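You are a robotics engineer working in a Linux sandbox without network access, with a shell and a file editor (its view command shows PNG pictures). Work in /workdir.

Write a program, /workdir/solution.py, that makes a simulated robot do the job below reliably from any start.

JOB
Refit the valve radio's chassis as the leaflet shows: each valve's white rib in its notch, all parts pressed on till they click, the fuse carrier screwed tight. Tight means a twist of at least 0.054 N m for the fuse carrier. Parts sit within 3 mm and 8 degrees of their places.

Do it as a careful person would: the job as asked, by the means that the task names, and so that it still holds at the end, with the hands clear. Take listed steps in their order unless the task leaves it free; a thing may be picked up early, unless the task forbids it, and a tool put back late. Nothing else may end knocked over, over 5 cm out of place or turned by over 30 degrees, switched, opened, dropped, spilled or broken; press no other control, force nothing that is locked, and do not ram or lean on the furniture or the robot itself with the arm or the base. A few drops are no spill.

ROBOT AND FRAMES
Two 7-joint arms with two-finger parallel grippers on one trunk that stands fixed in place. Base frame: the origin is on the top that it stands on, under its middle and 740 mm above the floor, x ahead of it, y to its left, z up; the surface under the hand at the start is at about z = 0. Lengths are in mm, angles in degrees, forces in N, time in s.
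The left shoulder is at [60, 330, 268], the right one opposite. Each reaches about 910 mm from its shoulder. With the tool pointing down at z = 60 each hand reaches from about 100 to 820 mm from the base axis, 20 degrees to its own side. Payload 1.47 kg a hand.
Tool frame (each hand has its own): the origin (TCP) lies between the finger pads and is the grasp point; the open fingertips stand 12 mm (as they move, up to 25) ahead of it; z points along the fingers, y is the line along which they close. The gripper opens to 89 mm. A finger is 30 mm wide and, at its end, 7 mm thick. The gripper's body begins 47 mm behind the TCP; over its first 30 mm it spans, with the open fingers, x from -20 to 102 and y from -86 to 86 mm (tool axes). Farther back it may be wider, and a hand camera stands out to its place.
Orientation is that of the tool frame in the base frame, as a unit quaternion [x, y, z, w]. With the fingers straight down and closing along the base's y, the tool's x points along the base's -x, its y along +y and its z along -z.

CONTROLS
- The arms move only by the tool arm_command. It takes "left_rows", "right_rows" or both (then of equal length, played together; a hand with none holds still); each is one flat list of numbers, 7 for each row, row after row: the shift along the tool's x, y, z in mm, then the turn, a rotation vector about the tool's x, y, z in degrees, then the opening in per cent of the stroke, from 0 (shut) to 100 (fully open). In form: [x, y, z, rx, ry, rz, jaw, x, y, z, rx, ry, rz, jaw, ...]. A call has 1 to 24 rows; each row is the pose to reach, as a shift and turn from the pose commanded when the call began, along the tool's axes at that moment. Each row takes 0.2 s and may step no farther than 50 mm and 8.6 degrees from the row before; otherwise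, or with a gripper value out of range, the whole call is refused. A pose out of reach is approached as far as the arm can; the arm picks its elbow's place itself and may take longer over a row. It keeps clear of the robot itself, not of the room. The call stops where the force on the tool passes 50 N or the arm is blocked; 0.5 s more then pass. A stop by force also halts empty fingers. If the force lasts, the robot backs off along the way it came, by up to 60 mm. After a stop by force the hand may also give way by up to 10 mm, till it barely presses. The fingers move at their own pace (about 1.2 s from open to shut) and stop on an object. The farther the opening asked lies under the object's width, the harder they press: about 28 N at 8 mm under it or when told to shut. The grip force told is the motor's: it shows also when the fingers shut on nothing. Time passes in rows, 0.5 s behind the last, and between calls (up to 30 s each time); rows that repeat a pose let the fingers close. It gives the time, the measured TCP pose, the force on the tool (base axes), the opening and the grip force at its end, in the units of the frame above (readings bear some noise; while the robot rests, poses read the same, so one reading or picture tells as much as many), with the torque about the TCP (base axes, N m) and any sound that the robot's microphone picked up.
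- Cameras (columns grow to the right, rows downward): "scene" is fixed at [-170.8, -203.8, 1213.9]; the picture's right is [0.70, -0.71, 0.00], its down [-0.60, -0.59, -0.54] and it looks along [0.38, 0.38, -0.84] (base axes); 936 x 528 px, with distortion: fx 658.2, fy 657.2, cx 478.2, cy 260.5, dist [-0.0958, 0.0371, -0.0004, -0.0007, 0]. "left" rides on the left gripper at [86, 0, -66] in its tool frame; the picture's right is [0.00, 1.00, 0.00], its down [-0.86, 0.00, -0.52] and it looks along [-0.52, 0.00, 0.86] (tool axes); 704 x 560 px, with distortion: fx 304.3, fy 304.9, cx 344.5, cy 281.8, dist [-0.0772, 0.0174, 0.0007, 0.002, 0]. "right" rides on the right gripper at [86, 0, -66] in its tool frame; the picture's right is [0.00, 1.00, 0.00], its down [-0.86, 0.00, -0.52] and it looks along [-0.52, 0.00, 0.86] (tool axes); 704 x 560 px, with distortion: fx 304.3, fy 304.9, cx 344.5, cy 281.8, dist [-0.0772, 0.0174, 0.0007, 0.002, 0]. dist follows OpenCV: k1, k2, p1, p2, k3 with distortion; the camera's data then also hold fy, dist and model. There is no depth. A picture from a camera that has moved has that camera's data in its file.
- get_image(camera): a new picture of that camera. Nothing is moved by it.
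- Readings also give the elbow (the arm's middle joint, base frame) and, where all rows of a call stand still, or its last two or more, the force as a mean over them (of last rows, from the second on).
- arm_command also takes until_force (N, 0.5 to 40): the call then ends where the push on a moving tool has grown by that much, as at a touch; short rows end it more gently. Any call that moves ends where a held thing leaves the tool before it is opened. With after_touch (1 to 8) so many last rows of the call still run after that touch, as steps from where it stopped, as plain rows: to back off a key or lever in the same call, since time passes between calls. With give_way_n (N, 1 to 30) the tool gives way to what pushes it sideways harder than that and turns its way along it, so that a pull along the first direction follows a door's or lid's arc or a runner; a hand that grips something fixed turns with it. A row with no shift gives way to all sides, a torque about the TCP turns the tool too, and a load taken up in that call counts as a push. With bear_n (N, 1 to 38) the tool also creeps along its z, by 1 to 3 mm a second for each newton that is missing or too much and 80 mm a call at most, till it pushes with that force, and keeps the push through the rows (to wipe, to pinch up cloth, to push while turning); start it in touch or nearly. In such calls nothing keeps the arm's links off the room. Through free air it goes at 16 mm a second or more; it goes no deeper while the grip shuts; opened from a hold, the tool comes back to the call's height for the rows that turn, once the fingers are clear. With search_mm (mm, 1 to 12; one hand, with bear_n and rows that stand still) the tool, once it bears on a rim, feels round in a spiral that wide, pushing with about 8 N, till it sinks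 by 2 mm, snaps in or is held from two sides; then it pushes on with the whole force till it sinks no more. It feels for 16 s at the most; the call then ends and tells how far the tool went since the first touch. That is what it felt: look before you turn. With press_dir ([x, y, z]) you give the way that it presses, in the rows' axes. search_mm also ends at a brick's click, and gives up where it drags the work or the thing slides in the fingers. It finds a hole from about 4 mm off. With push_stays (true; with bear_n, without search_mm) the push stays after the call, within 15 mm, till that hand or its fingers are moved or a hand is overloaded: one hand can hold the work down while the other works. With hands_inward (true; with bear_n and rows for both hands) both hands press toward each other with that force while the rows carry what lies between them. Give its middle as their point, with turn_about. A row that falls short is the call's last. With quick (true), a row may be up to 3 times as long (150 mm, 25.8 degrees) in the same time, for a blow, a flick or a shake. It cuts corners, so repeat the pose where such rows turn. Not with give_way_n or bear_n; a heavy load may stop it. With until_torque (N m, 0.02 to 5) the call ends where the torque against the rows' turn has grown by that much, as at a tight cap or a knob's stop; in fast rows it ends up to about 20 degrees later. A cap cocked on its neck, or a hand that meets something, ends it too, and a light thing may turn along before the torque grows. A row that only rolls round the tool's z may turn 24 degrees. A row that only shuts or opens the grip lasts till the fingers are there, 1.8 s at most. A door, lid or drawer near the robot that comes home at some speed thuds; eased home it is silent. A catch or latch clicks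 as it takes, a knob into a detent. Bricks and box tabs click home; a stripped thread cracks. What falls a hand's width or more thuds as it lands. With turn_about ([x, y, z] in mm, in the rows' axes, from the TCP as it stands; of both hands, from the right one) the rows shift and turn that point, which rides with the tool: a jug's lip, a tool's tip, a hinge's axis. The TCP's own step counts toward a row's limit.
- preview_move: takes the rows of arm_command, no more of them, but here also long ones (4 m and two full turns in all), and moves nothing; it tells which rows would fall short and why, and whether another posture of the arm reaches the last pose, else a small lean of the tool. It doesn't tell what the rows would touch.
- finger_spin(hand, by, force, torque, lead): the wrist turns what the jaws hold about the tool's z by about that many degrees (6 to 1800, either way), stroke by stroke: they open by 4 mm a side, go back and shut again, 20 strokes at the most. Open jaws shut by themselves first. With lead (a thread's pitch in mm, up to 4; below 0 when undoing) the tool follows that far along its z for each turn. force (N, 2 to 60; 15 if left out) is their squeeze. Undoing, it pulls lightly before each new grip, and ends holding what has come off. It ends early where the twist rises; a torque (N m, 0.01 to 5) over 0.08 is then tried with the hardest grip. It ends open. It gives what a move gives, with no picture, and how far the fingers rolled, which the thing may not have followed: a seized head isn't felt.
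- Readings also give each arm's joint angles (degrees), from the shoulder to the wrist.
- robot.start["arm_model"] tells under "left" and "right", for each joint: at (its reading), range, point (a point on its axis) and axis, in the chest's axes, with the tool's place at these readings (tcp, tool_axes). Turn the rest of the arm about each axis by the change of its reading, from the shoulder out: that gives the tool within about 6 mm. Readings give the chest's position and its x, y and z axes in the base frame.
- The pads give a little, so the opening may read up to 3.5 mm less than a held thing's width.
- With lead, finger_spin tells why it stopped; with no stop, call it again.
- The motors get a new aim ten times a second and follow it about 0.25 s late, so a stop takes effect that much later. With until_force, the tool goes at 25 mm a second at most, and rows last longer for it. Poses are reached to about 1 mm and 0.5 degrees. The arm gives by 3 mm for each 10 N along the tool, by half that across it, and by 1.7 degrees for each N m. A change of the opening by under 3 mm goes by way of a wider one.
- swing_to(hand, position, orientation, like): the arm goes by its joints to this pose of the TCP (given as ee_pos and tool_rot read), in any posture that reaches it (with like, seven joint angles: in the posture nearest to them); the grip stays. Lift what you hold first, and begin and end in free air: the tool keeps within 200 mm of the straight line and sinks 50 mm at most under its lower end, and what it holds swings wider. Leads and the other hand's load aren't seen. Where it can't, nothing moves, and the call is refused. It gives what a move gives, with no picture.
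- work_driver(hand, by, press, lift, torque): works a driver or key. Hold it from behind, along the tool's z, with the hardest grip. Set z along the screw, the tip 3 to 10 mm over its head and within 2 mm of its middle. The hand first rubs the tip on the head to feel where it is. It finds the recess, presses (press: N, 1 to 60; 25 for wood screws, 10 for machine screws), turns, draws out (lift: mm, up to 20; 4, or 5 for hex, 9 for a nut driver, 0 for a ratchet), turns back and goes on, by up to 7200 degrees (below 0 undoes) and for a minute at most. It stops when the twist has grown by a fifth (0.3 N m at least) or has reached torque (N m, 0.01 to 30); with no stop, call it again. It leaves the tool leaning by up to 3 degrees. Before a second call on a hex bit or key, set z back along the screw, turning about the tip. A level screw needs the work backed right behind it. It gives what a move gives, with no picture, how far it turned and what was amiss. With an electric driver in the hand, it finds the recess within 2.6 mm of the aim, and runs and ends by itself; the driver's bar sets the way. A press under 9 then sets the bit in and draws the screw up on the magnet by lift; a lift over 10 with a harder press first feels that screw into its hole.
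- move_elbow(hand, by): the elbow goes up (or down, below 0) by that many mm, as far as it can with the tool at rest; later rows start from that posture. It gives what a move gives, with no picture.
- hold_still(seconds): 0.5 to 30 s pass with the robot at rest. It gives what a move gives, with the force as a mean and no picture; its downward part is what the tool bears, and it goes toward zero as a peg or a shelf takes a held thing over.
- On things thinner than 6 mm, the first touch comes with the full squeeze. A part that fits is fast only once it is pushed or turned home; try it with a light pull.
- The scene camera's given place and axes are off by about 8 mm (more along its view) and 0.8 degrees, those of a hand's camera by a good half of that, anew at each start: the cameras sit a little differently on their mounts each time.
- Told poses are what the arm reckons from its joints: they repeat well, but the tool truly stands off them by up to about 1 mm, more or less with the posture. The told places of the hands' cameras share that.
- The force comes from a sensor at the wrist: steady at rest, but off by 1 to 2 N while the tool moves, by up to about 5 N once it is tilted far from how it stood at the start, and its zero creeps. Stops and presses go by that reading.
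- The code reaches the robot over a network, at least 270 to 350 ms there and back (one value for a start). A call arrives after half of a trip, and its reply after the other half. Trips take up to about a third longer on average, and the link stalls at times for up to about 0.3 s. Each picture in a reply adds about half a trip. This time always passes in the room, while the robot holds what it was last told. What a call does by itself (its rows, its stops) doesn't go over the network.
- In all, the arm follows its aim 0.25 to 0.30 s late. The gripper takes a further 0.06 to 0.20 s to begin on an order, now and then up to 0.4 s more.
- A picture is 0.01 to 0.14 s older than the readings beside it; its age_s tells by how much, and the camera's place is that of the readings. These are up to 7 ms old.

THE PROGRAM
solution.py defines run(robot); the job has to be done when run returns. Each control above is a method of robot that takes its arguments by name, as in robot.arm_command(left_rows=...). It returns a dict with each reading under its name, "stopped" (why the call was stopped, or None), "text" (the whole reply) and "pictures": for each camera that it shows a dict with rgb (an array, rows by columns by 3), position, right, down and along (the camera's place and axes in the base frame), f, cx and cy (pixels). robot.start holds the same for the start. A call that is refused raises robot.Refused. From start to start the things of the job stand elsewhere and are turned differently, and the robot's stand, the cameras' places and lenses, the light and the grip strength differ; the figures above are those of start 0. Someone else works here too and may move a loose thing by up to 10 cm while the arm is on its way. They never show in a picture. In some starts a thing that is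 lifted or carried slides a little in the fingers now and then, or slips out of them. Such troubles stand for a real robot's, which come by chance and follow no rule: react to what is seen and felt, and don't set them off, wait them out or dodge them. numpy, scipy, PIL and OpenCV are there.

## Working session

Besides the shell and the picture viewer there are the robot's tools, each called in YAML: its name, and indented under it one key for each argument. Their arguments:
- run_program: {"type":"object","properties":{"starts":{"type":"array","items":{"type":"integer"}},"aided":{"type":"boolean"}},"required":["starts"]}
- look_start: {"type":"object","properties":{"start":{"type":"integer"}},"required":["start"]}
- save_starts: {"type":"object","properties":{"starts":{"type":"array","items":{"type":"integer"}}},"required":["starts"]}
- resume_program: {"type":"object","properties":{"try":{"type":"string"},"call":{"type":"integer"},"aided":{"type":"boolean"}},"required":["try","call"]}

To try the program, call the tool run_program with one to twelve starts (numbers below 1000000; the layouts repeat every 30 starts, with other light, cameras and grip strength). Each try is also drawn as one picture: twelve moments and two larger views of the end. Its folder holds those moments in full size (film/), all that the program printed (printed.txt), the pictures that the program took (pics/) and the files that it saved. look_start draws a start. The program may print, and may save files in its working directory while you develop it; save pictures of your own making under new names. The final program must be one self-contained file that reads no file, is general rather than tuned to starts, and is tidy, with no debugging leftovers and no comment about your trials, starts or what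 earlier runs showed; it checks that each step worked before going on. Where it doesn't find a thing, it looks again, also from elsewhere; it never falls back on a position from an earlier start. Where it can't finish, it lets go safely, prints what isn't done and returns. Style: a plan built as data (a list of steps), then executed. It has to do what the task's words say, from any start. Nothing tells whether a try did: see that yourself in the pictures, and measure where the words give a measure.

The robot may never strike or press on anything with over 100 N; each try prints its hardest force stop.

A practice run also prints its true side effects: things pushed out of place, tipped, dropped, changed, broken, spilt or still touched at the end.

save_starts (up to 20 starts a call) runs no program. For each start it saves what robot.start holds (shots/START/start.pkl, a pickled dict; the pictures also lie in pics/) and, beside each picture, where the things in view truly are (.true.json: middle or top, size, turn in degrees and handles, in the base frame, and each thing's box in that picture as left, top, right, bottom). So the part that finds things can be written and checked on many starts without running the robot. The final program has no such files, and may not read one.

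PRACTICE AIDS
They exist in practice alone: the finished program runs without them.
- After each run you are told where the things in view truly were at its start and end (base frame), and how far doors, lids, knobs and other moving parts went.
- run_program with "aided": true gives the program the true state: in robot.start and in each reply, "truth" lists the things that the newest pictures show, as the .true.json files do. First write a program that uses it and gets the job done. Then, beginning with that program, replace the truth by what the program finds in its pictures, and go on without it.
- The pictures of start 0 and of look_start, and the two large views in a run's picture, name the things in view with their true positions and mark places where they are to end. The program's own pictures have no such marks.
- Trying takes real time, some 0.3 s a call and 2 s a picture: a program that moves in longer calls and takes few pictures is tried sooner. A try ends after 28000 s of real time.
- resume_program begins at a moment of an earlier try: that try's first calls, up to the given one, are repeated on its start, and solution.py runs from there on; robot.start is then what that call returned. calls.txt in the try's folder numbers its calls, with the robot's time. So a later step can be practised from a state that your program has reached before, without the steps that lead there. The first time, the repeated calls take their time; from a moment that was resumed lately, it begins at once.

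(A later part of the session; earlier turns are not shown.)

```bash
cd /workdir; cat src/g_parts.py
```

```text
@dataclass(eq=False)
class Thing:
    """One part, where it was last seen."""
    kind: Kind
    foot: np.ndarray
    axes: np.ndarray
    doubt: float = 0.0      # how far off its place may be
    trust: float = 0.0      # how much speaks for its being there
    seen: int = 0           # the number of the last look that showed it
    stripes: np.ndarray = field(default_factory=lambda: np.zeros((2, 180)))
    failed: list = field(default_factory=list)      # the hands and tool axes with which it has been tried
    misfits: list = field(default_factory=list)     # the steps in whose place it sits without a click

    @property
    def middle(self):
        return self.foot + self.axes[:, 2] * self.kind.height / 2

    @property
    def standing(self):
        return self.axes[2, 2] > 0.95

    def rings(self, count=24):
        return self.foot + self.kind.rings(count) @ self.axes.T

    def prism(self):
        kind, top = self.kind, self.rings(8)[..., 2].max()
        if abs(self.axes[2, 2]) < 0.95:
            return prism(self.middle, (kind.height / 2, max(kind.radius, kind.breadth)), bearing(self.axes[:, 2]), top)
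        if kind.breadth:
            return prism(self.middle, (kind.radius, kind.breadth), bearing(self.axes[:, 0]), top)
        return prism(self.middle, (0, 0), 0, top, kind.radius)

    def moved(self, change):
        """The same part shifted, and turned about its middle."""
        axes = spin(change[3:]) @ self.axes
        return Thing(self.kind, self.middle + change[:3] - axes[:, 2] * self.kind.height / 2, axes)

    def balls(self):
        return carry_balls(self.kind.balls(), self.foot, self.axes)

    def overlaps(self, other):
        return ball_gap(self.balls(), other.balls()) < -8

    def merge(self, other):
        """Take in a new sight of the same part."""
        self.trust = min(self.trust + other.trust, 4)
        moved = length(other.middle - self.middle) > 4 + 2 * (self.doubt + other.doubt)
        self.stripes = other.stripes + self.stripes * (not moved)
        if moved or other.doubt < self.doubt + 0.3:
            self.foot, self.doubt = other.foot, other.doubt
            if not self.standing:
                self.axes = other.axes
            elif self.kind.breadth:
                change = bearing(other.axes[:, 0]) - bearing(self.axes[:, 0])
                self.axes = turn(2, wrap(change, 360 / self.kind.symmetry)) @ self.axes


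def lying(kind, middle, heading):
    """A part on its side, its top toward this heading."""
    axes = turn(2, heading) @ turn(1, 90)
    return Thing(kind, middle - axes[:, 2] * kind.height / 2, axes)


# ---------------------------------------------------------------- finding parts in a picture

def unpack_network():
    """The layers of the small network that tells the kinds of part from the background."""
    packed = zlib.decompress(base64.b85decode("".join(NETWORK.split())))
    layers, at = {}, 0
    for name, (taps, inputs, outputs) in NETWORK_SHAPE.items():
        scale, bias = np.frombuffer(packed, "<f2", 2 * outputs, at).astype(np.float32).reshape(2, -1)
        weights = np.frombuffer(packed, np.int8, taps * inputs * outputs, at + 4 * outputs)
        layers[name] = weights.reshape(taps, inputs, outputs) * scale, bias
        at += 4 * outputs + weights.size
    return layers


def run_network(layers, rgb):
    """At half size, for each pixel: log odds of background and of each kind, height on the part, log odds of a rib."""
    def mix(name, image):
        return image @ layers[name][0][0] + layers[name][1]

    def convolve(name, image, spread=1):
        (weights, bias), (rows, columns, _) = layers[name], image.shape
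        padded = np.pad(np.maximum(image, 0), ((spread, spread), (spread, spread), (0, 0)))
        image = image + bias
        for tap, (i, j) in zip(weights, itertools.product((0, spread, 2 * spread), repeat=2)):
            image += padded[i:i + rows, j:j + columns] @ tap
        return image

    def gather(image, size):
        patches = np.lib.stride_tricks.sliding_window_view(image, (size, size, image.shape[2]))[::2, ::2]
        return patches.reshape(*patches.shape[:2], -1)

    rows, columns, _ = rgb.shape
    image = (tone(rgb) - np.float32((4.7, 4.5, 4.2))) @ np.float32(((0.6, 1.8, 1.5), (0.6, 0, -3), (0.6, -1.8, 1.5)))
    image = np.pad(image, ((1, 1 + -rows % 16), (1, 1 + -columns % 16), (0, 0)), "edge")
    levels = [convolve("e1", mix("stem", gather(image, 4)))]
    for level in "234":
        levels.append(convolve("e" + level, mix("d" + level, gather(np.maximum(levels[-1], 0), 2))))
    image = convolve("f4", levels.pop(), 2)
    for level in "321":
        image = convolve("g" + level, levels.pop() + mix("u" + level, np.maximum(image, 0)).repeat(2, 0).repeat(2, 1))
    return mix("out", np.maximum(image, 0))[:rows // 2, :columns // 2]


def segment(layers, view, expected):
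    """Chances of the kinds, heights on the parts and chances of a rib; what is near is judged in a halved picture."""
    outputs = run_network(layers, view.rgb)
    size = outputs.shape[1::-1]
    pixels = level_grid((0, 0), view.size, 16, 0)[..., :2] + 8
    ground = cv2.resize(length(view.on_level(pixels, 10) - view.position), size)
    near = (view.focal[0] / np.minimum(ground, view.cover(expected)[::2, ::2]) - 1.6).clip(0, 0.6) / 0.6
    if near.any():
        coarse = cv2.resize(run_network(layers, cv2.resize(view.rgb, size, interpolation=cv2.INTER_AREA)), size)
        outputs = outputs + near[..., None].astype(np.float32) * (coarse - outputs)
    odds = np.exp(outputs[..., :-2] - outputs[..., :-2].max(-1, keepdims=True))
    return (odds / odds.sum(-1, keepdims=True), (outputs[..., -2].clip(-1, 1) + 1) / 2,
            (np.tanh(outputs[..., -1] / 2) + 1) / 2)


class Sighting:
    """The parts in one picture: fits their shapes to the pixels that the network gives to their kind."""

    SLIDE, SLIDE_AND_TURN = np.eye(6)[[0, 1]], np.eye(6)[[0, 1, 5]]
    FAINTEST, LEASH = 0.6, 30.0

    def __init__(self, view, layers, fixed, expected):
        self.view, self.fixed = view, fixed
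        balls = np.concatenate([np.zeros((0, 4))] + [thing.balls() for thing in expected])
        self.chances, self.heights, self.ribs = segment(layers, view, balls)
        self.labels = self.chances.argmax(-1)
        self.unclaimed = self.labels > 0
        self.chassis_due, self.chassis_found, self.true_eye = 0, 0, (view.position, view.axes)
        self.twisted = 0.0

    def as_told(self, point):
        """Where a point of the chassis lies as the arm reckons it in this posture."""
        return self.view.position + self.view.axes @ ((point - self.true_eye[0]) @ self.true_eye[1])

    def scale(self, point):
        """Pixels to a millimetre at a point."""
        return self.view.focal[0] / length(point - self.view.position)

    def weight(self, thing):
        return min(self.scale(thing.middle), 1.7) ** 2 * (self.scale(thing.middle) > self.FAINTEST)

    def hold(self, thing):
        """Note how a valve in the hand has turned; leave out the held part, and what lies behind it."""
        self.twisted = self.twist(thing) if thing.kind.keyed and thing.standing else 0.0
        self.claim(thing)
        self.view.robot_depth = np.minimum(self.view.robot_depth, self.view.cover(thing.balls()))

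    def hulls(self, thing):
        """The thing's slices, each as its outline's corners in space and in the picture."""
        rings = thing.rings()
        slices = np.concatenate([rings[:-1], rings[1:]], 1)
        pixels = self.view.project(slices)
        corners = [cv2.convexHull(each.astype(np.float32), returnPoints=False)[:, 0] for each in pixels]
        return [(slices[i, which], pixels[i, which]) for i, which in enumerate(corners)]

    def contour(self, thing):
        """Points on the thing's outline, and the outward direction in the picture at each."""
        hulls, points, normals = self.hulls(thing), [], []
        outward = [unit((np.roll(pixels, -1, 0) - pixels)[:, ::-1] * (1, -1)) for _, pixels in hulls]
        for (corners, pixels), directions in zip(hulls, outward):
            run = np.r_[0, np.cumsum(length(np.roll(pixels, -1, 0) - pixels))]
            edge, share = np.divmod(np.interp(np.arange(1, run[-1], 3), run, np.arange(len(run))), 1)
            edge = edge.astype(int)
            points.append(corners[edge] + share[:, None] * (np.roll(corners, -1, 0) - corners)[edge])
            normals.append(directions[edge])
        points, normals = np.concatenate(points), np.concatenate(normals)
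        probes = self.view.project(points) + 0.3 * normals
        outer = np.all([(probes @ directions.T > (pixels * directions).sum(-1)).any(-1)
                        for (_, pixels), directions in zip(hulls, outward)], 0)
        return points[outer], normals[outer]

    def silhouette(self, thing):
        mask = np.zeros(self.labels.shape, np.uint8)
        for _, pixels in self.hulls(thing):
            cv2.fillConvexPoly(mask, (8 * pixels - 4).round().astype(np.int32), 1, cv2.LINE_4, 4)
        return mask

    def in_sight(self, points):
        return self.view.sees(points)[0] & ~hidden(self.view.position, points, self.fixed)

    def refine(self, thing, moves):
        """Shift and turn a thing, by these moves only, till its outline lies on the edge of its pixels."""
        own = np.dstack([self.chances[..., KINDS.index(thing.kind) + 1], self.chances[..., 0]])
        total, information = np.zeros(len(moves)), np.eye(len(moves)) / self.LEASH ** 2
        scale, fitted = self.scale(thing.middle), thing.moved(np.zeros(6))
        for window in 3 + scale * np.array([7, 4, 2, 1]):
            points, normals = self.contour(fitted)
            seen = self.in_sight(points)
            if seen.sum() < 8:
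                break
            points, normals = points[seen], normals[seen]
            pixels, steps = self.view.project(points), np.arange(-window, window + 0.1, 0.5)
            inside, ground = np.moveaxis(sample(own, (pixels[:, None] + normals[:, None] * steps[:, None] - 0.5) / 2), -1, 0)
            lead, rows = inside - ground, np.arange(len(points))
            edges = (lead[:, :-1] > 0) & (lead[:, 1:] <= 0) & (inside[:, :-1] > 0.3)
            at = np.where(edges, abs(steps[:-1] + 0.25), np.inf).argmin(1)
            shifts = steps[at] + 0.5 * lead[rows, at] / np.maximum(lead[rows, at] - lead[rows, at + 1], 1e-6)
            flows = moves[:, None, :3] + np.cross(np.radians(moves[:, None, 3:]), points - fitted.middle)
            rates = ((self.view.project(points + 0.1 * flows) - pixels) * normals).sum(-1).T / 0.1
            change = np.zeros(len(moves))
            for _ in range(3):
                weights = edges.any(1) / (1 + ((shifts - rates @ change) / (0.25 * window)) ** 2) / 6
                information = rates.T @ (weights[:, None] * rates) + np.eye(len(moves)) / self.LEASH ** 2
                change = np.linalg.solve(information, rates.T @ (weights * shifts) - total / self.LEASH ** 2)
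            total += change
            fitted = thing.moved(total @ moves)
        fitted.doubt = math.sqrt(np.linalg.inv(information)[:2, :2].trace()) + 0.3 / scale
        return fitted

    def support(self, thing):
        """How much of the thing is in plain view, and how much of that is shown as its kind."""
        rings = thing.rings(8)
        rings = 0.7 * rings + 0.3 * rings.mean(1, keepdims=True)
        levels = np.linspace(0.1, 0.9, 7) * thing.kind.height
        shares = np.array([np.interp(levels, [z for z, _ in thing.kind.profile], row) for row in np.eye(len(rings))])
        points = np.tensordot(shares.T, rings, 1).reshape(-1, 3)
        column, row = (self.view.project(points) // 2).clip(0, self.view.size // 2 - 1).astype(int).T
        own = self.labels[row, column] == KINDS.index(thing.kind) + 1
        plain = self.in_sight(points) & (own | (self.labels[row, column] == 0))
        return plain.mean(), own[plain].mean() if plain.any() else 0.0

    def claim(self, thing):
        """Mark a thing's pixels as accounted for."""
        own = self.labels == KINDS.index(thing.kind) + 1
        self.unclaimed &= ~(own & (cv2.dilate(self.silhouette(thing), np.ones((5, 5))) > 0))

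    def guesses(self, kind, pixels, heights, level):
        """Ways in which a part of this kind could make these pixels: standing, then lying."""
        votes = self.view.on_level(pixels, level + heights * kind.height)
        few = votes[::1 + len(votes) // 150]
        crowd = length(few[:, None, :2] - few[:, :2]) < 1.2 * kind.radius + kind.breadth / 2
        foot = np.r_[few[crowd[crowd.sum(1).argmax()], :2].mean(0), level]
        foot[:2] += 0.4 * kind.radius * unit(foot - self.view.position)[:2]
        for yaw in np.arange(0, 360 / kind.symmetry, 30) if kind.breadth else [0]:
            yield Thing(kind, foot, turn(2, yaw))
        spots = self.view.on_level(pixels, level + kind.radius)
        middle = spots.mean(0)
        uphill = (heights - heights.mean()) @ (spots - middle)
        longest = np.linalg.svd(spots - middle, full_matrices=False)[2][0]
        for way in (longest * np.sign(longest @ uphill + 1e-9), uphill):
            yield lying(kind, middle, bearing(way))

    def agreement(self, thing, patch):
        """How well a thing's silhouette and the heights on it agree with a patch of pixels, 0 to 1."""
        mask = self.silhouette(thing) > 0
        row, column = np.nonzero(mask & patch)
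        if len(row) < 4:
            return 0.0
        rays = self.view.rays(np.c_[column, row][::1 + len(row) // 100] * 2 + 0.5)
        heights = self.heights[row, column][::1 + len(row) // 100] * thing.kind.height
        spines = thing.foot + heights[:, None] * thing.axes[:, 2] - self.view.position
        apart = length(np.cross(spines, rays)) - math.hypot(thing.kind.radius, thing.kind.breadth)
        plain, shown = self.support(thing)
        return shown * (plain > 0.2) * math.sqrt(len(row) / patch.sum()) * (apart < 3).mean()

    def things(self, bears):
        """The parts that account for the unclaimed pixels; bears tells where a part can rest."""
        found = []
        for label in np.unique(self.labels[self.unclaimed]):
            kind = KINDS[label - 1]
            for _ in range(6):
                count, patches, sizes, _ = cv2.connectedComponentsWithStats(
                    (self.unclaimed & (self.labels == label)).astype(np.uint8))
                if count < 2 or sizes[1:, cv2.CC_STAT_AREA].max() < 10:
                    break
                patch = patches == 1 + sizes[1:, cv2.CC_STAT_AREA].argmax()
                thing = self.explain(kind, patch, bears)
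                if thing:
                    found.append(thing)
                    self.claim(thing)
                else:
                    self.unclaimed &= ~patch
        return found

    def explain(self, kind, patch, bears):
        row, column = np.nonzero(patch)
        pixels, best, chosen = np.c_[column, row] * 2 + 0.5, 0.5, None
        for level in (0.0, PLATE_TOP):
            spot = self.view.on_level(pixels.mean(0), level + kind.radius)
            scale = self.scale(spot)
            if scale < self.FAINTEST or not bears(spot, level, 25) or 4 * len(row) < 0.6 * (scale * kind.radius) ** 2:
                continue
            for guess in self.guesses(kind, pixels, self.heights[row, column], level):
                if guess.standing or best < 0.85:
                    thing = self.refine(guess, self.SLIDE if guess.standing and not kind.breadth else self.SLIDE_AND_TURN)
                    score = self.agreement(thing, patch) - 0.1 * (not thing.standing) - 0.1 * (level > 0)
                    if score > best and bears(thing.middle, level):
                        best, chosen = score, thing
        if chosen is None or chosen.doubt > 10:
            return None
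        chosen.doubt += 20 * max(0.0, 0.85 - best)
        chosen.trust = self.weight(chosen) * min(1.0, 2.5 * (best - 0.5)) * self.support(chosen)[0]
        if kind.keyed and chosen.standing and self.scale(chosen.foot) > 1:
            chosen.stripes = self.stripes(chosen)
        return chosen

    def stripes(self, thing):
        """Round a standing valve's base, in steps of 2 degrees: the weighted chance of its rib, and the weights."""
        outward = circle(1, 0, 180)
        points = thing.foot + RIB_RADIUS * outward[:, None] + np.outer((3.5, 6.5, 9.5, 12.5), UP)
        offsets = self.view.position - points
        facing = (unit(offsets) * outward[:, None]).sum(-1)[:, 0]
        eave = max((radius - RIB_RADIUS) / (height - 10.5) for height, radius in thing.kind.profile[2:])
        cells = (self.view.project(points) - 0.5) / 2
        own = sample(self.chances[..., KINDS.index(thing.kind) + 1] + self.ribs, cells)
        plain = (self.in_sight(points) & (own > 0.3)).all(1) & (facing > 0.22 + 0.6 * eave)
        weights = plain * (facing * self.view.focal[0] / length(offsets[:, 0])) ** 4
        return np.array([weights * sample(self.ribs, cells).mean(1), weights])

    def twist(self, valve):
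        """How far a held valve has turned, by the light streak of its rib on the dark base; 0 where that does not show."""
        foot = self.refine(valve, np.eye(6)[[2]]).foot
        sight = foot - self.view.position

        def across(offsets):
            return wrap(bearing(sight) - bearing(sight + offsets))

        band = VALVE_BASE[0][1] * turn(2, bearing(-sight) + np.arange(-60, 61))[..., 0]
        pixels = self.view.project(foot + band[:, None] + np.outer((6, 8, 10), UP))
        light = tone(sample(self.view.smooth, pixels).min(-1)).mean(1)
        excess = ((light - np.percentile(light, 30)) / 0.9).clip(0, 1) - 0.5
        running, twists = np.cumsum(excess * np.gradient(across(band))), np.arange(-20, 20.1, 0.5)
        corners = across(RIB_CORNERS @ turn(2, -twists) @ valve.axes.T)
        low, high = corners.min(1), corners.max(1)
        scores = (np.interp(high, across(band), running) - np.interp(low, across(band), running)) / (high - low)
        return np.average(twists, weights=np.maximum(scores - scores.max() + 0.05, 0)) if scores.max() > 0.25 else 0.0


def rib_bearing(stripes):
    """Where the white rib points, or None where it has not been seen."""
    chance = stripes[0] / (stripes[1] + 0.01)
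    peak = np.convolve(np.tile(chance, 3), np.ones(7), "same")[180:360].argmax()
    near = np.arange(peak - 9, peak + 10)
    if chance[peak] < 0.35 or stripes[1, near[3:-3] % 180].min() < 0.08:
        return None
    return 2 * np.average(near, weights=np.maximum(chance[near % 180] - 0.3 * chance[peak], 0))
```

```bash
cd /workdir; cat src/h_bench.py src/j_scout.py
```

```text
# ---------------------------------------------------------------- what the pictures have shown of the table

# What stands up from the bare chassis: middle, radius and top.
STUBS = [*(((u, v), 17, 55) for u, v in ((-135, 75), (-72, 75), (-135, 12), (-15, 12), (105, 12))),
         *(((u, 75), 15.5, 57) for u in (-12, 45)), *(((u, 12), 13, 84) for u in (-75, 45)),
         *(((u, -62), 4, 63) for u in (-148, -103, -58)), *(((u, -80), 4, 60) for u in (5, 69, 133)),
         ((109, 76), 14, 90), ((146, 76), 9, 95)]
CAMERA = np.array([86.4, 0, -66.3])
TALLEST = max(kind.height for kind in KINDS)


def level_prism(top):
    return prism((0, 0), (3000, 3000), 0, top)


class Bench:
    """The walls, the leaflet, the chassis and the parts, as far as they have been seen."""

    def __init__(self, arms):
        self.arms, self.layers, self.chassis = arms, unpack_network(), Chassis()
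        self.edges = np.array([660, max((arms.balls("left") @ (0, 1, 0, 1)).max() + 20, SHOULDER["left"][1] + 170)])
        self.edge_found = False
        self.leaflet = None
        self.loose, self.fitted = [], []
        self.looks = 0
        self.cells = level_grid((-30, -630), (720, 1100), 30, 20).reshape(-1, 3)
        self.covered = np.zeros(len(self.cells))

    def walls(self, margin=0):
        """The walls behind the table's far and left edges."""
        back, left = self.edges + 15 - margin
        return [prism((back + 1000, 0), (1000, 3000), 0, 3000), prism((0, left + 1000), (3000, 1000), 0, 3000)]

    def room(self):
        """The robot's stand, the walls, the leaflet, and the other kit to its right."""
        prisms = MAST + ARM_FEET + self.walls()
        if self.leaflet is None:
            return prisms + [prism((1430, 0), (1000, 3000), 0, 275), level_prism(150)]
        (x, y, yaw), (run, _, top) = self.leaflet, LEAFLET_RISE
        return prisms + [prism(turn(2, yaw) @ (102, 0, 0) + (x, y, 0), (110, LEAFLET_HALF + 3), yaw, top, lean=run / top),
                         prism((x + 100, y - 1250), (150, 550), 0, 300), prism((400, y - 1200), (400, 550), 0, 150)]

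    def built(self):
        """The chassis with all that stands on it."""
        place, yaw = self.chassis.place, self.chassis.yaw
        return ([prism(place((0, 0, 0)), PLATE_HALF, yaw, PLATE_TOP),
                 prism(place((*TRANSFORMER[0], 0)), TRANSFORMER[1], yaw, 82)]
                + [prism(place((*middle, 0)), (0, 0), 0, top, radius) for middle, radius, top in STUBS]
                + [self.seated(step).prism() for step in self.fitted])

    def screens(self):
        """The large things that may hide a part."""
        return MAST + (self.built()[:2] if self.leaflet else [])

    def obstacles(self, but=None):
        """What a gripper has to keep clear of when it goes down, beside the table itself."""
        return self.room() + self.built() + [thing.prism() for thing in self.loose if thing is not but]

    def airspace(self):
        """What a swing has to keep clear of, wherever the loose parts may be by now."""
        if self.leaflet is None:
            return self.room()
        return self.room() + self.skyline()

    def skyline(self):
        standing = self.built() + [thing.prism() for thing in self.loose]
        return [each for each in standing if each.top > TALLEST + 1] + [level_prism(TALLEST)]

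    def seated(self, step):
        """A step's part as it is to sit."""
        return Thing(step.kind, self.chassis.place(step.seat), turn(2, self.chassis.yaw - 90 * step.kind.keyed))

    def off_chassis(self, points):
        """How far points lie outside the chassis' outline."""
        local = (points - self.chassis.place((0, 0, 0))) @ turn(2, self.chassis.yaw)
        return (abs(local[..., :2]) - PLATE_HALF).max(-1)

    def on_table(self, points, margin=0):
        """Which points lie on the stretch of the table that belongs to the job."""
        return ((points[..., :2] < self.edges - margin) & (points[..., :2] > (margin - 50, self.leaflet[1] - 570))).all(-1)

    def bears(self, spot, level, slack=0):
        """Whether a part at this spot can rest at this height: on the chassis, or on the free table."""
        if level:
            return self.off_chassis(spot) < 5 + slack
        taken = MAST + ARM_FEET + self.built()[:1]
        return self.on_table(spot, -30) and prism_gaps(np.r_[spot[:2], 3, 0], taken) > -slack

    def view(self, camera, pictures=None):
        picture = (pictures or self.arms.robot.get_image(camera=camera)["pictures"])[camera]
        if camera in HANDS:
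            position, axes = self.arms.pose(camera)
            picture = {**picture, "position": position + axes @ CAMERA}
        robot = np.concatenate([self.arms.balls(hand, laden=False) for hand in HANDS])
        return View(camera, picture, robot, self.chassis.mount(camera))

    def locate(self, views):
        """Find the chassis, and the leaflet behind it, in some pictures; tells whether both were there."""
        score, x, y, yaw = match_chassis(views)
        if score < 0.25:
            return False
        self.chassis.guess(x, y, yaw)
        if not sum(self.chassis.fit(view, self.built())[1] for view in views if view.camera in HANDS):
            return False
        for view in views:
            view.correct(self.chassis.mount(view.camera))
        self.cells[:, 2] = 20 + PLATE_TOP * (self.off_chassis(self.cells) < 0)
        if self.leaflet is None:
            score, *leaflet = find_leaflet(views, y)
            self.leaflet = leaflet if score > 0.12 else None
        return self.leaflet is not None

    def measure_edges(self, views):
        x, y, _ = self.leaflet
        back = table_edge(views, 0, (y + 250, y + 500), x)[0]
        left, self.edge_found = table_edge(views, 1, (50, 480), y + 300)
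        self.edges = np.array([max(back, x + LEAFLET_RISE[0] + 30), left if self.edge_found else max(left, self.edges[1])])

    def look(self, hand, held=None):
        """Take a picture with a hand's camera and learn from it; the held part's pixels are left out."""
        view, seated = self.view(hand), [self.seated(step) for step in self.fitted]
        sighting = Sighting(view, self.layers, self.screens(), self.loose + seated + [held] * bool(held))
        if held:
            sighting.hold(held)
        sighting.chassis_due, sighting.chassis_found = self.chassis.fit(view, self.built())
        sighting.true_eye = view.position, view.axes
        view.correct(self.chassis.mount(hand))
        for thing in seated:
            sighting.claim(thing)
        self.looks += 1
        self.absorb(sighting, seated)
        self.covered = np.maximum(self.covered, self.clarity(view.position, view.axes, self.cells, self.arms.balls(hand)))
        return sighting

    def clarity(self, eye, axes, points, own):
        """In how many pixels a millimetre of level ground at these points shows to a hand's camera."""
        offsets = points - eye
        local, distance = offsets @ axes, length(offsets)
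        clarity = (abs(local[:, :2]) < local[:, 2:] * (1.05, 0.85)).all(-1) * 304 * -offsets[:, 2] / distance ** 2
        shown = np.flatnonzero(clarity > 0.2)
        balls = np.concatenate([own, *(self.arms.balls(hand)[:8] for hand in HANDS)])
        along = unit(offsets[shown]) @ (balls[:, :3] - eye).T
        near = (along > balls[:, 3]) & (along < distance[shown, None])
        blocked = (near & (length(balls[:, :3] - eye) ** 2 - along ** 2 < (balls[:, 3] + 5) ** 2)).any(-1)
        clarity[shown[blocked | hidden(eye, points[shown], self.screens())]] = 0
        return clarity * (clarity > 0.2)

    def absorb(self, sighting, seated):
        """Weigh the parts found in a picture against those known."""
        fresh = [thing for thing in sighting.things(self.bears) if not any(map(thing.overlaps, seated))]
        for known in self.loose:
            known.doubt = min(known.doubt + 0.2, max(known.doubt, 3))
            same = [thing for thing in fresh if thing.kind is known.kind and thing.standing == known.standing
                    and length(thing.middle - known.middle) < min(10 + 2 * (thing.doubt + known.doubt), 28)]
            if same:
                fresh.remove(same[0])
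                known.merge(same[0])
                known.seen = self.looks
                continue
            plain, shown = sighting.support(known)
            if plain > 0.6 and shown < 0.2:
                known.trust -= 2 * plain * sighting.weight(known)
        for thing in fresh:
            thing.seen = self.looks
            for known in self.loose:
                if known.trust > 0 and known.overlaps(thing):
                    known.trust, thing.trust = known.trust - max(thing.trust, 0), thing.trust - known.trust
        self.loose = [thing for thing in self.loose + fresh if thing.trust > 0]
        for thing in self.loose:
            if thing.kind.keyed and thing.standing:
                thing.axes = turn(2, rib_bearing(thing.stripes) or 0)

    def stock(self, kind):
        """The loose parts of a kind, the surest first."""
        return sorted((thing for thing in self.loose if thing.kind is kind), key=lambda thing: -thing.trust)

    def loosen(self, balls):
        """Count the snapped part that these balls touch as loose again, standing in its place."""
        gaps = {step: prism_gaps(balls, [self.seated(step).prism()]).min() for step in self.fitted if step.kind is not FUSE}
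        if gaps and min(gaps.values()) < 6:
            step = min(gaps, key=gaps.get)
            thing = self.seated(step)
            thing.trust = 4
            thing.stripes = np.array([abs(wrap(np.arange(0, 360, 2) - bearing(thing.axes[:, 0]))) < 7, np.ones(180)])
            self.fitted.remove(step)
            self.loose.append(thing)


# ---------------------------------------------------------------- looking round

class Scout:
    """Takes the hands' cameras to where they show what is still unknown."""

    def __init__(self, arms, bench, planner):
        self.arms, self.bench, self.planner = arms, bench, planner
        self.random = np.random.default_rng(0)
        self.busy = None
        self.first_views = {camera: bench.view(camera, arms.reply["pictures"]) for camera in ("scene", *HANDS)}
        self.sights = {hand: arms.pose(hand)[1].T @ self.first_views[hand].axes for hand in HANDS}

    def park(self, hand):
        airspace = self.bench.airspace()
        if not any(self.arms.swing(hand, joints, airspace) for joints in self.planner.parkings(hand)[:4]):
            raise Trouble(f"the {hand} arm cannot get out of the way")

    def go(self, hand, joints, scatter=24):
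        """Swing an arm into a posture, with the other one parked; tells whether there was a way."""
        if self.busy != hand:
            self.park(OTHER[hand])
            self.busy = hand
        return self.arms.swing(hand, joints, self.bench.airspace(), scatter)

    def visit(self, targets, worth, distances, hands=HANDS):
        """Bring a camera to the most rewarding of some poses that face the targets; returns its hand."""
        options, count = [], 70
        for hand in hands:
            sight = self.sights[hand]
            axes = tool_axes(self.random.uniform(0, 360, count), self.random.choice((-30, -15, 0, 0, 15, 30), count))
            rays = axes @ sight @ unit(np.array([0, -0.25, 1]))
            eyes = self.random.choice(targets, count) - rays * self.random.uniform(*distances, (count, 1))
            positions = eyes - axes @ CAMERA
            joints, costs = self.arms.settle(hand, positions, axes, self.bench.airspace() + self.bench.walls(25),
                                             hand_balls(self.arms.opening(hand)), self.planner.parked(OTHER[hand]))
            ahead = positions[:, 0] > np.where(positions[:, 1] * SHOULDER[hand][1] < 0, 120, 60)
            for i in np.flatnonzero((costs < 130) & ahead & (off_shoulder(hand, positions) > 150)):
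                gain = worth(hand, eyes[i], axes[i] @ sight, self.arms.balls(hand, joints[i]))
                options.append((gain / (80 + costs[i] + 30 * (hand != self.busy)), hand, joints[i]))
        for gain, hand, joints in sorted(options, key=lambda option: -option[0])[:5]:
            if gain > 0 and self.go(hand, joints, scatter=0):
                return hand
        return None

    def find_chassis(self, views):
        """Look over the table from high up till the chassis and the leaflet are found."""
        bench, unseen = self.bench, np.ones(len(self.bench.cells), bool)

        def worth(_, eye, axes, own):
            return (bench.clarity(eye, axes, bench.cells[unseen], own) > 0.35).sum()

        for attempt in range(10):
            hand = self.visit(bench.cells[unseen], worth, (470, 600))
            if hand:
                views.append(bench.view(hand))
                unseen &= bench.clarity(*views[-1].told, bench.cells, self.arms.balls(hand)) < 0.35
            if attempt >= 2 and bench.locate(views):
                return
            unseen |= unseen.mean() < 0.2
        raise Trouble("the chassis or its leaflet is nowhere to be seen")

    def calibrate(self, hand):
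        """Pictures of the chassis with the hand turned all ways, which tell how its camera sits."""
        points, yaws, views = self.bench.chassis.place(self.bench.chassis.points[::6]), [], []

        def worth(_, eye, axes, own):
            novelty = min([80, *abs(wrap(np.array(yaws) - bearing(axes[:, 0])))]) + 5
            return novelty * self.bench.clarity(eye, axes, points, own).clip(0, 1).sum()

        for _ in range(4):
            if self.visit(points, worth, (250, 400), [hand]) or self.visit(points, worth, (400, 560), [hand]):
                views.append(self.bench.look(hand).view)
                yaws.append(bearing(views[-1].axes[:, 0]))
        return views

    def sweep(self, clarity, done=lambda: False, views=None):
        """Look at the table till all of it has been seen this clearly, or till the search is done."""
        bench = self.bench
        for _ in range(16):
            beyond = (0, 0 if bench.edge_found else 120, 0)
            wanted = (bench.on_table(bench.cells - beyond, 15) & (bench.covered < clarity)
                      & (prism_gaps(np.c_[bench.cells, 0 * bench.covered], bench.room()[:-2] + bench.screens()) > 10))
            cells = bench.cells[wanted]

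            def worth(_, eye, axes, own):
                return (bench.clarity(eye, axes, cells, own) > clarity).sum() - 2

            hand = not done() and len(cells) and self.visit(cells, worth, (170 / clarity, 230 / clarity))
            if not hand:
                return
            view = bench.look(hand).view
            if views is not None:
                views.append(view)
                bench.measure_edges(views)

    def survey(self):
        views = list(self.first_views.values())
        self.find_chassis(views)
        self.bench.measure_edges(views)
        for hand in sorted(HANDS, key=lambda hand: length(self.bench.chassis.place((0, 0, 0)) - SHOULDER[hand])):
            views += self.calibrate(hand)
        self.bench.measure_edges(views)
        self.sweep(0.58, views=views)

    def find(self, kind, count):
        """So many loose parts of a kind; where fewer are known, the table is searched anew, and closer."""
        def enough():
            return len(self.bench.stock(kind)) >= count

        for clarity in (0.58, 0.8, 1.0):
            if not enough():
                self.bench.covered[:] = 0
                self.sweep(clarity, done=enough)
        return self.bench.stock(kind)[:count]

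    def find_rib(self, valve):
        """Look at a standing valve from round about till its rib shows; tells whether it did."""
        outward = circle(1, 0, 36)
        for _ in range(7):
            if valve not in self.bench.loose or rib_bearing(valve.stripes) is not None:
                break
            points, others = valve.foot + 15 * outward + 4 * UP, self.bench.obstacles(but=valve)
            unseen = 0.02 + (valve.stripes[1, ::5] < 0.1) * (1 + 9 * (valve.stripes[0] > 0.5 * valve.stripes[1] + 1e-3)[::5])

            def worth(_, eye, axes, own):
                facing = (unit(eye - points) * outward).sum(-1) * 304 / length(eye - points)
                shown = (self.bench.clarity(eye, axes, points, own) > 0) & ~hidden(eye, points, others)
                return (unseen * shown * (facing > 0.5) * facing).sum()

            hand = self.visit([valve.foot + 25 * UP], worth, (200, 280))
            if hand:
                self.bench.look(hand)
        return rib_bearing(valve.stripes) is not None
```

```bash
cd /workdir; cat src/i_plan.py
```

```text
# ---------------------------------------------------------------- choosing grips and postures

FINGER_ROOM = 5.0
PITCHES = (0, 15, 30, 45)
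RAISING = (38, 45, 30, 53, 60)      # the leans from its axis at which a lying part can be stood up
Stop = namedtuple("Stop", "cost joints lift")


class Grip(namedtuple("Grip", "position axes width")):
    """The tool in a part's frame, and the part's width between the pads; one grip or an array of them."""

    def tool(self, thing):
        return thing.foot + self.position @ thing.axes.T, thing.axes @ self.axes

    def part(self, kind, position, axes):
        own = axes @ self.axes.T
        return Thing(kind, position - own @ self.position, own)

    def single(self, index):
        return Grip(self.position[index], self.axes[index], self.width)

    def turned(self, yaws):
        """The same grip at other places round the part's axis."""
        return Grip(turn(2, yaws) @ self.position, turn(2, yaws) @ self.axes, self.width)


def like_turns(kind):
    """The turns about its axis that leave a part the same."""
    return np.arange(0, 360, 360 / (kind.symmetry or 24))


def pad_contact(kind, grip):
    """For each grip, how many millimetres of the part's widest stretch lie between the pads."""
    x, _, z = np.moveaxis((np.outer(kind.waist(), UP) - grip.position[:, None]) @ grip.axes, -1, 0)
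    return ((abs(x) < 14.5) & (z > -12) & (z < fingertip(grip.width) - 1)).sum(-1)


def can_stand(grip):
    """Whether the gripper stays off the table when the part is stood on it."""
    heights = carry_balls(hand_balls(grip.width), grip.position, grip.axes) @ (0, 0, 1, -1)
    return (heights[..., :len(BODY_BALLS)].min(-1) > 7) & (heights.min(-1) > 2.5) & (grip.axes[..., 2, 2] < -0.4)


def standing_grips(thing, pitch, tight):
    """Arrays of grips that lean by this much from a part's axis; for a tight spot also high and off-centre ones."""
    kind = thing.kind
    sides = [(np.arange(0, 360, 15), kind.radius)]
    if kind.breadth:
        sides = [((90, 270), kind.radius), ((0, 180), kind.breadth)]
    floors = {kind.floor, max(kind.floor, kind.waist()[-1] - 12)} if tight else {kind.floor}
    for (yaws, half), lean in itertools.product(sides, {pitch, -pitch}):
        yaw, floor, shift = np.array(list(itertools.product(yaws, floors, (0, -8, 8) if tight else (0,))), float).T
        axes = tool_axes(yaw, lean)
        height = floor + 10.3 * math.cos(math.radians(pitch)) + 15 * math.sin(math.radians(pitch))
        grip = Grip(np.outer(height, UP) + shift[:, None] * turn(2, yaw)[..., 0] - 14 * axes[..., 2], axes, 2 * half)
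        sound = (pad_contact(kind, grip) > 6) & can_stand(grip)
        if sound.any():
            yield grip.single(sound)


def lying_grips(thing, pitch, tight):
    """The grips across a lying part that lean by this much from its axis; the plumb ones can only move it."""
    kind, width = thing.kind, 2 * (thing.kind.breadth or thing.kind.radius)
    heights = np.arange(kind.waist()[0], kind.waist()[-1] + 5, 4)
    height, side, rise = np.array(list(itertools.product(heights, (1, -1), (0, 4, 8) if tight else (0,)))).T
    axes = tool_axes(bearing(thing.axes[:, 2]) + 90 - 90 * side, side * (90 - pitch))
    positions = thing.foot + np.outer(height, thing.axes[:, 2]) - (fingertip(width) - 11) * axes[..., 2]
    tips = carry_balls(hand_balls(width)[len(BODY_BALLS):], positions, axes) @ (0, 0, 1, -1)
    positions[:, 2] += rise + np.maximum(thing.middle[2] - kind.radius + 3 - tips.min(-1), 0)
    grip = Grip((positions - thing.foot) @ thing.axes, thing.axes.T @ axes, width)
    contact = pad_contact(kind, grip) * (can_stand(grip) | (pitch > 70))
    sound = contact > (5 if tight else max(5, 0.7 * contact.max()))
    if sound.any():
        yield grip.single(sound)


def squeezed(width):
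    """Balls that cover the gripper while it closes on this width and opens again."""
    return np.r_[hand_balls(width + 2 * FINGER_ROOM), hand_balls(width)[len(BODY_BALLS):]]


class Planner:
    """Finds how a hand can get to a part and to the part's place, while the other hand is parked."""

    def __init__(self, arms, bench):
        self.arms, self.bench = arms, bench

    def parkings(self, hand):
        """Clear postures with the hand high up, those farthest from the other arm first."""
        joints = np.array([(q1, q2, 0, q4, 0, 180 - q2 - q4, self.arms.joints(hand)[6].clip(-100, 100))
                           for q1 in range(-75, 31, 15) for q2, q4 in ((-20, 110), (-30, 125))], float)
        spare = self.arms.gaps(hand, joints, self.bench.airspace(), hand_balls(FULL_OPENING), self.arms.balls(OTHER[hand])[:8])
        return joints[spare[:, 0] > min(30, spare[:, 0].max() - 1)]

    def parked(self, hand):
        return self.arms.balls(hand, self.parkings(hand)[0])

    def clearance(self, grip, thing, ways):
        """The gripper's least room on its way out from a part in these directions; none if the part would catch."""
        obstacles, steps = self.bench.obstacles(but=thing), np.array([0, 12, 25, 45, 70, 100])
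        obstacles = [each for each in obstacles if prism_gaps(np.r_[thing.middle, 0], [each]) < 300]
        shifts = np.pad(steps[:, None] * ways[..., None, :], ((0, 0), (0, 0), (0, 1)))[:, :, None]
        balls = carry_balls(squeezed(grip.width), *grip.tool(thing))
        room = tool_gap(balls, obstacles)
        free = room > 0
        room[free] = tool_gap(balls[free, None] + shifts[free], obstacles).min(-1)
        part = prism_gaps(thing.balls() + shifts, obstacles).min(-1)
        return np.where(part.min(-1) >= np.minimum(part[:, 0] - 0.5, 1), room, -1)

    def stops(self, hand, grip, thing, tight=False):
        """For each grip on a part there: the cost, the posture in the free air above it, and the way up to that."""
        (positions, axes), gripper, others = grip.tool(thing), squeezed(grip.width), self.parked(OTHER[hand])
        costs, joints, lifts = np.full(len(axes), np.inf), np.zeros((len(axes), 7)), np.zeros((len(axes), 3))
        ways = [UP + slant * np.cross(axes[:, :, 1], UP) for slant in ((0, 0.6, -0.6) if tight else (0,))]
        rooms = np.array([self.clearance(grip, thing, way).clip(None, 8) for way in ways])
        room, ways = rooms.max(0), np.array(ways)[rooms.argmax(0), np.arange(len(axes))]
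        free = np.argsort(-room, kind="stable")[:min((room > 1.5).sum(), 48)]
        if len(free):
            balls = carry_balls(gripper, positions[free], axes[free])
            balls = np.concatenate([balls, np.tile(thing.balls(), (len(free), 1, 1))], 1)
            rises = np.arange(12, 200, 12.0)[:, None, None] * ways[free]
            high = tool_gap(balls + np.pad(rises, ((0, 0), (0, 0), (0, 1)))[:, :, None], self.bench.skyline()) > 24
            lifts[free] = rises[np.where(high.any(0), high.argmax(0), -1), np.arange(len(free))]
            joints[free], costs[free] = self.arms.settle(
                hand, positions[free] + lifts[free], axes[free], self.bench.airspace(), gripper, others,
                room=2, ranks=range(0, 60, 4) if tight else (0, 3, 7, 12, 20))
            free = free[np.isfinite(costs[free])]
        if len(free):
            way = glide(hand, joints[free], -lifts[free], 3)
            spare = self.arms.gaps(hand, np.nan_to_num(way), self.bench.obstacles(but=thing), gripper, others).min(1)
            good = np.isfinite(way).all((1, 2)) & (spare >= (1, 20, 35)).all(-1)
            strain = abs(way[:, -1] - joints[free]).max(-1) / 4 + np.maximum(posture_cost(way[:, -1]) - 30, 0)
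            costs[free] += np.where(good, strain + 4 * (8 - room[free]), np.inf)
        return Stop(costs, joints, lifts)

    def fetching(self, thing, target, pitches, busy, tight=False):
        """The hand, grip and stop to pick a part with, so that it can go on to a target (None: anywhere)."""
        best = (np.inf, None)
        for pitch, hand in itertools.product(pitches, sorted(HANDS, key=lambda hand: hand != busy)):
            extra = 1.5 * abs(pitch - pitches[0]) + 20 * (hand != busy)
            reach = max(length(each.middle - SHOULDER[hand]) for each in (thing, target or thing))
            grips = standing_grips if thing.standing else lying_grips
            for grip in grips(thing, pitch, tight) if extra + 20 < best[0] and reach < 900 else ():
                stops = self.stops(hand, grip, thing, tight)
                costs = stops.cost + extra + self.dislike(hand, grip, thing)
                if target and costs.min() < best[0]:
                    costs = costs + self.onward(hand, grip, target, np.isfinite(costs))
                index = costs.argmin()
                if costs[index] < best[0]:
                    best = costs[index], (hand, grip.single(index), Stop(*(each[index] for each in stops)))
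        return best[1]

    def shifting(self, thing, busy):
        """Any way to pick a part up, in order to put it elsewhere."""
        choices = ((PITCHES, False), ((0, 8, 15, 23, 30, 38, 45, 60), True))
        if not thing.standing:
            choices = ((RAISING, False), ((90, 75, 105), False), (RAISING, True), ((90, 75, 105, 120), True))
        return next(filter(None, (self.fetching(thing, None, pitches, busy, tight) for pitches, tight in choices)), None)

    def hindrances(self, thing, busy):
        """The loose parts without which a part could be picked up."""
        loose = self.bench.loose
        near = sorted((other for other in loose if other is not thing and other.kind is not BLOCK
                       and length(other.middle - thing.middle) < 200), key=lambda other: length(other.middle - thing.middle))
        for group in [[other] for other in near[:4]] + [near[:count] for count in range(2, len(near) + 1)]:
            self.bench.loose = [other for other in loose if other not in group]
            freed = self.shifting(thing, busy)
            self.bench.loose = loose
            if freed:
                return group[::-1]
        return []

    @staticmethod
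    def dislike(hand, grip, thing):
        """The cost of grips like those that have failed, and of those that hide a rib from the camera."""
        costs = np.zeros(len(grip.axes))
        for failed_hand, failed_axes in thing.failed:
            alike = np.einsum("nij,ij->n", grip.tool(thing)[1], failed_axes) > 2.75
            costs += alike * (80 if failed_hand == hand else 40)
        eyes = grip.position + grip.axes @ CAMERA
        blind = (abs(bearing(eyes)) > 35) | (eyes[:, 0] < 0.25 * eyes[:, 2])
        return costs + (thing.kind.keyed and thing.standing) * (70 * blind + 0.4 * abs(bearing(eyes)).clip(0, 50))

    def onward(self, hand, grip, target, wanted):
        """For each wanted grip the cost of putting the part on the target, in the best of its like turns."""
        costs, wanted = np.full(len(wanted), np.inf), np.flatnonzero(wanted)
        if target.kind.keyed:
            costs[wanted] = self.stops(hand, grip.single(wanted), target).cost
        else:
            costs[wanted] = self.stops(hand, grip.single(wanted[0]).turned(like_turns(target.kind)), target).cost.min()
        return costs

    def putting(self, hand, grip, target, yaws):
        """The target in the best of these turns, and the stop above it; None where there is no way."""
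        stops = self.stops(hand, grip.turned(yaws), target)
        index = stops.cost.argmin()
        if not np.isfinite(stops.cost[index]):
            return None
        return Thing(target.kind, target.foot, target.axes @ turn(2, yaws[index])), Stop(*(each[index] for each in stops))

    def resting(self, hand, grip, kind, spot):
        """How to stand a held part on a spot or, where its grip forbids that, to lay it so that it can be stood up.

        A valve is best stood with its rib toward the robot; one whose rib was not seen is so turned round.
        """
        if can_stand(grip):
            target = Thing(kind, spot, np.eye(3))
            return (kind.keyed and self.putting(hand, grip, target, np.arange(120, 241, 15))
                    or self.putting(hand, grip, target, np.arange(0, 360, 15)))
        for heading in bearing(SHOULDER[hand] - spot) + np.array([90, -90, 45, -45, 0, 135, -135, 180]):
            target = lying(kind, spot + kind.radius * UP, heading)
            if self.fetching(target, None, RAISING[:3], hand) and (way := self.putting(hand, grip, target, [0])):
                return way
        return None

    def spots(self, hand, near):
        """Free spots on the table that a hand can reach, the roomiest and handiest first."""
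        bench = self.bench
        cells = bench.cells * (1, 1, 0)
        room = np.minimum(prism_gaps(np.c_[cells + UP, 0 * bench.covered], bench.obstacles()),
                          prism_gaps(np.c_[cells + 100 * UP, 0 * bench.covered], bench.room()) - 60)
        reach = np.array([length((cells - SHOULDER[each])[:, :2]) for each in (hand, near)])
        usable = (bench.on_table(cells, 90) & (cells[:, 1] > bench.leaflet[1] - 390) & (bench.covered > 0.5)
                  & (room > 42) & ((reach > 170) & (reach < 760)).all(0))
        worth = np.minimum(room, 110) - 0.4 * np.maximum(abs(reach - 430) - 140, 0).sum(0) - 0.05 * bench.off_chassis(cells)
        chosen = []
        for cell in cells[usable][np.argsort(-worth[usable])]:
            if all(length(cell - other) > 50 for other in chosen):
                chosen.append(cell)
        return chosen
```

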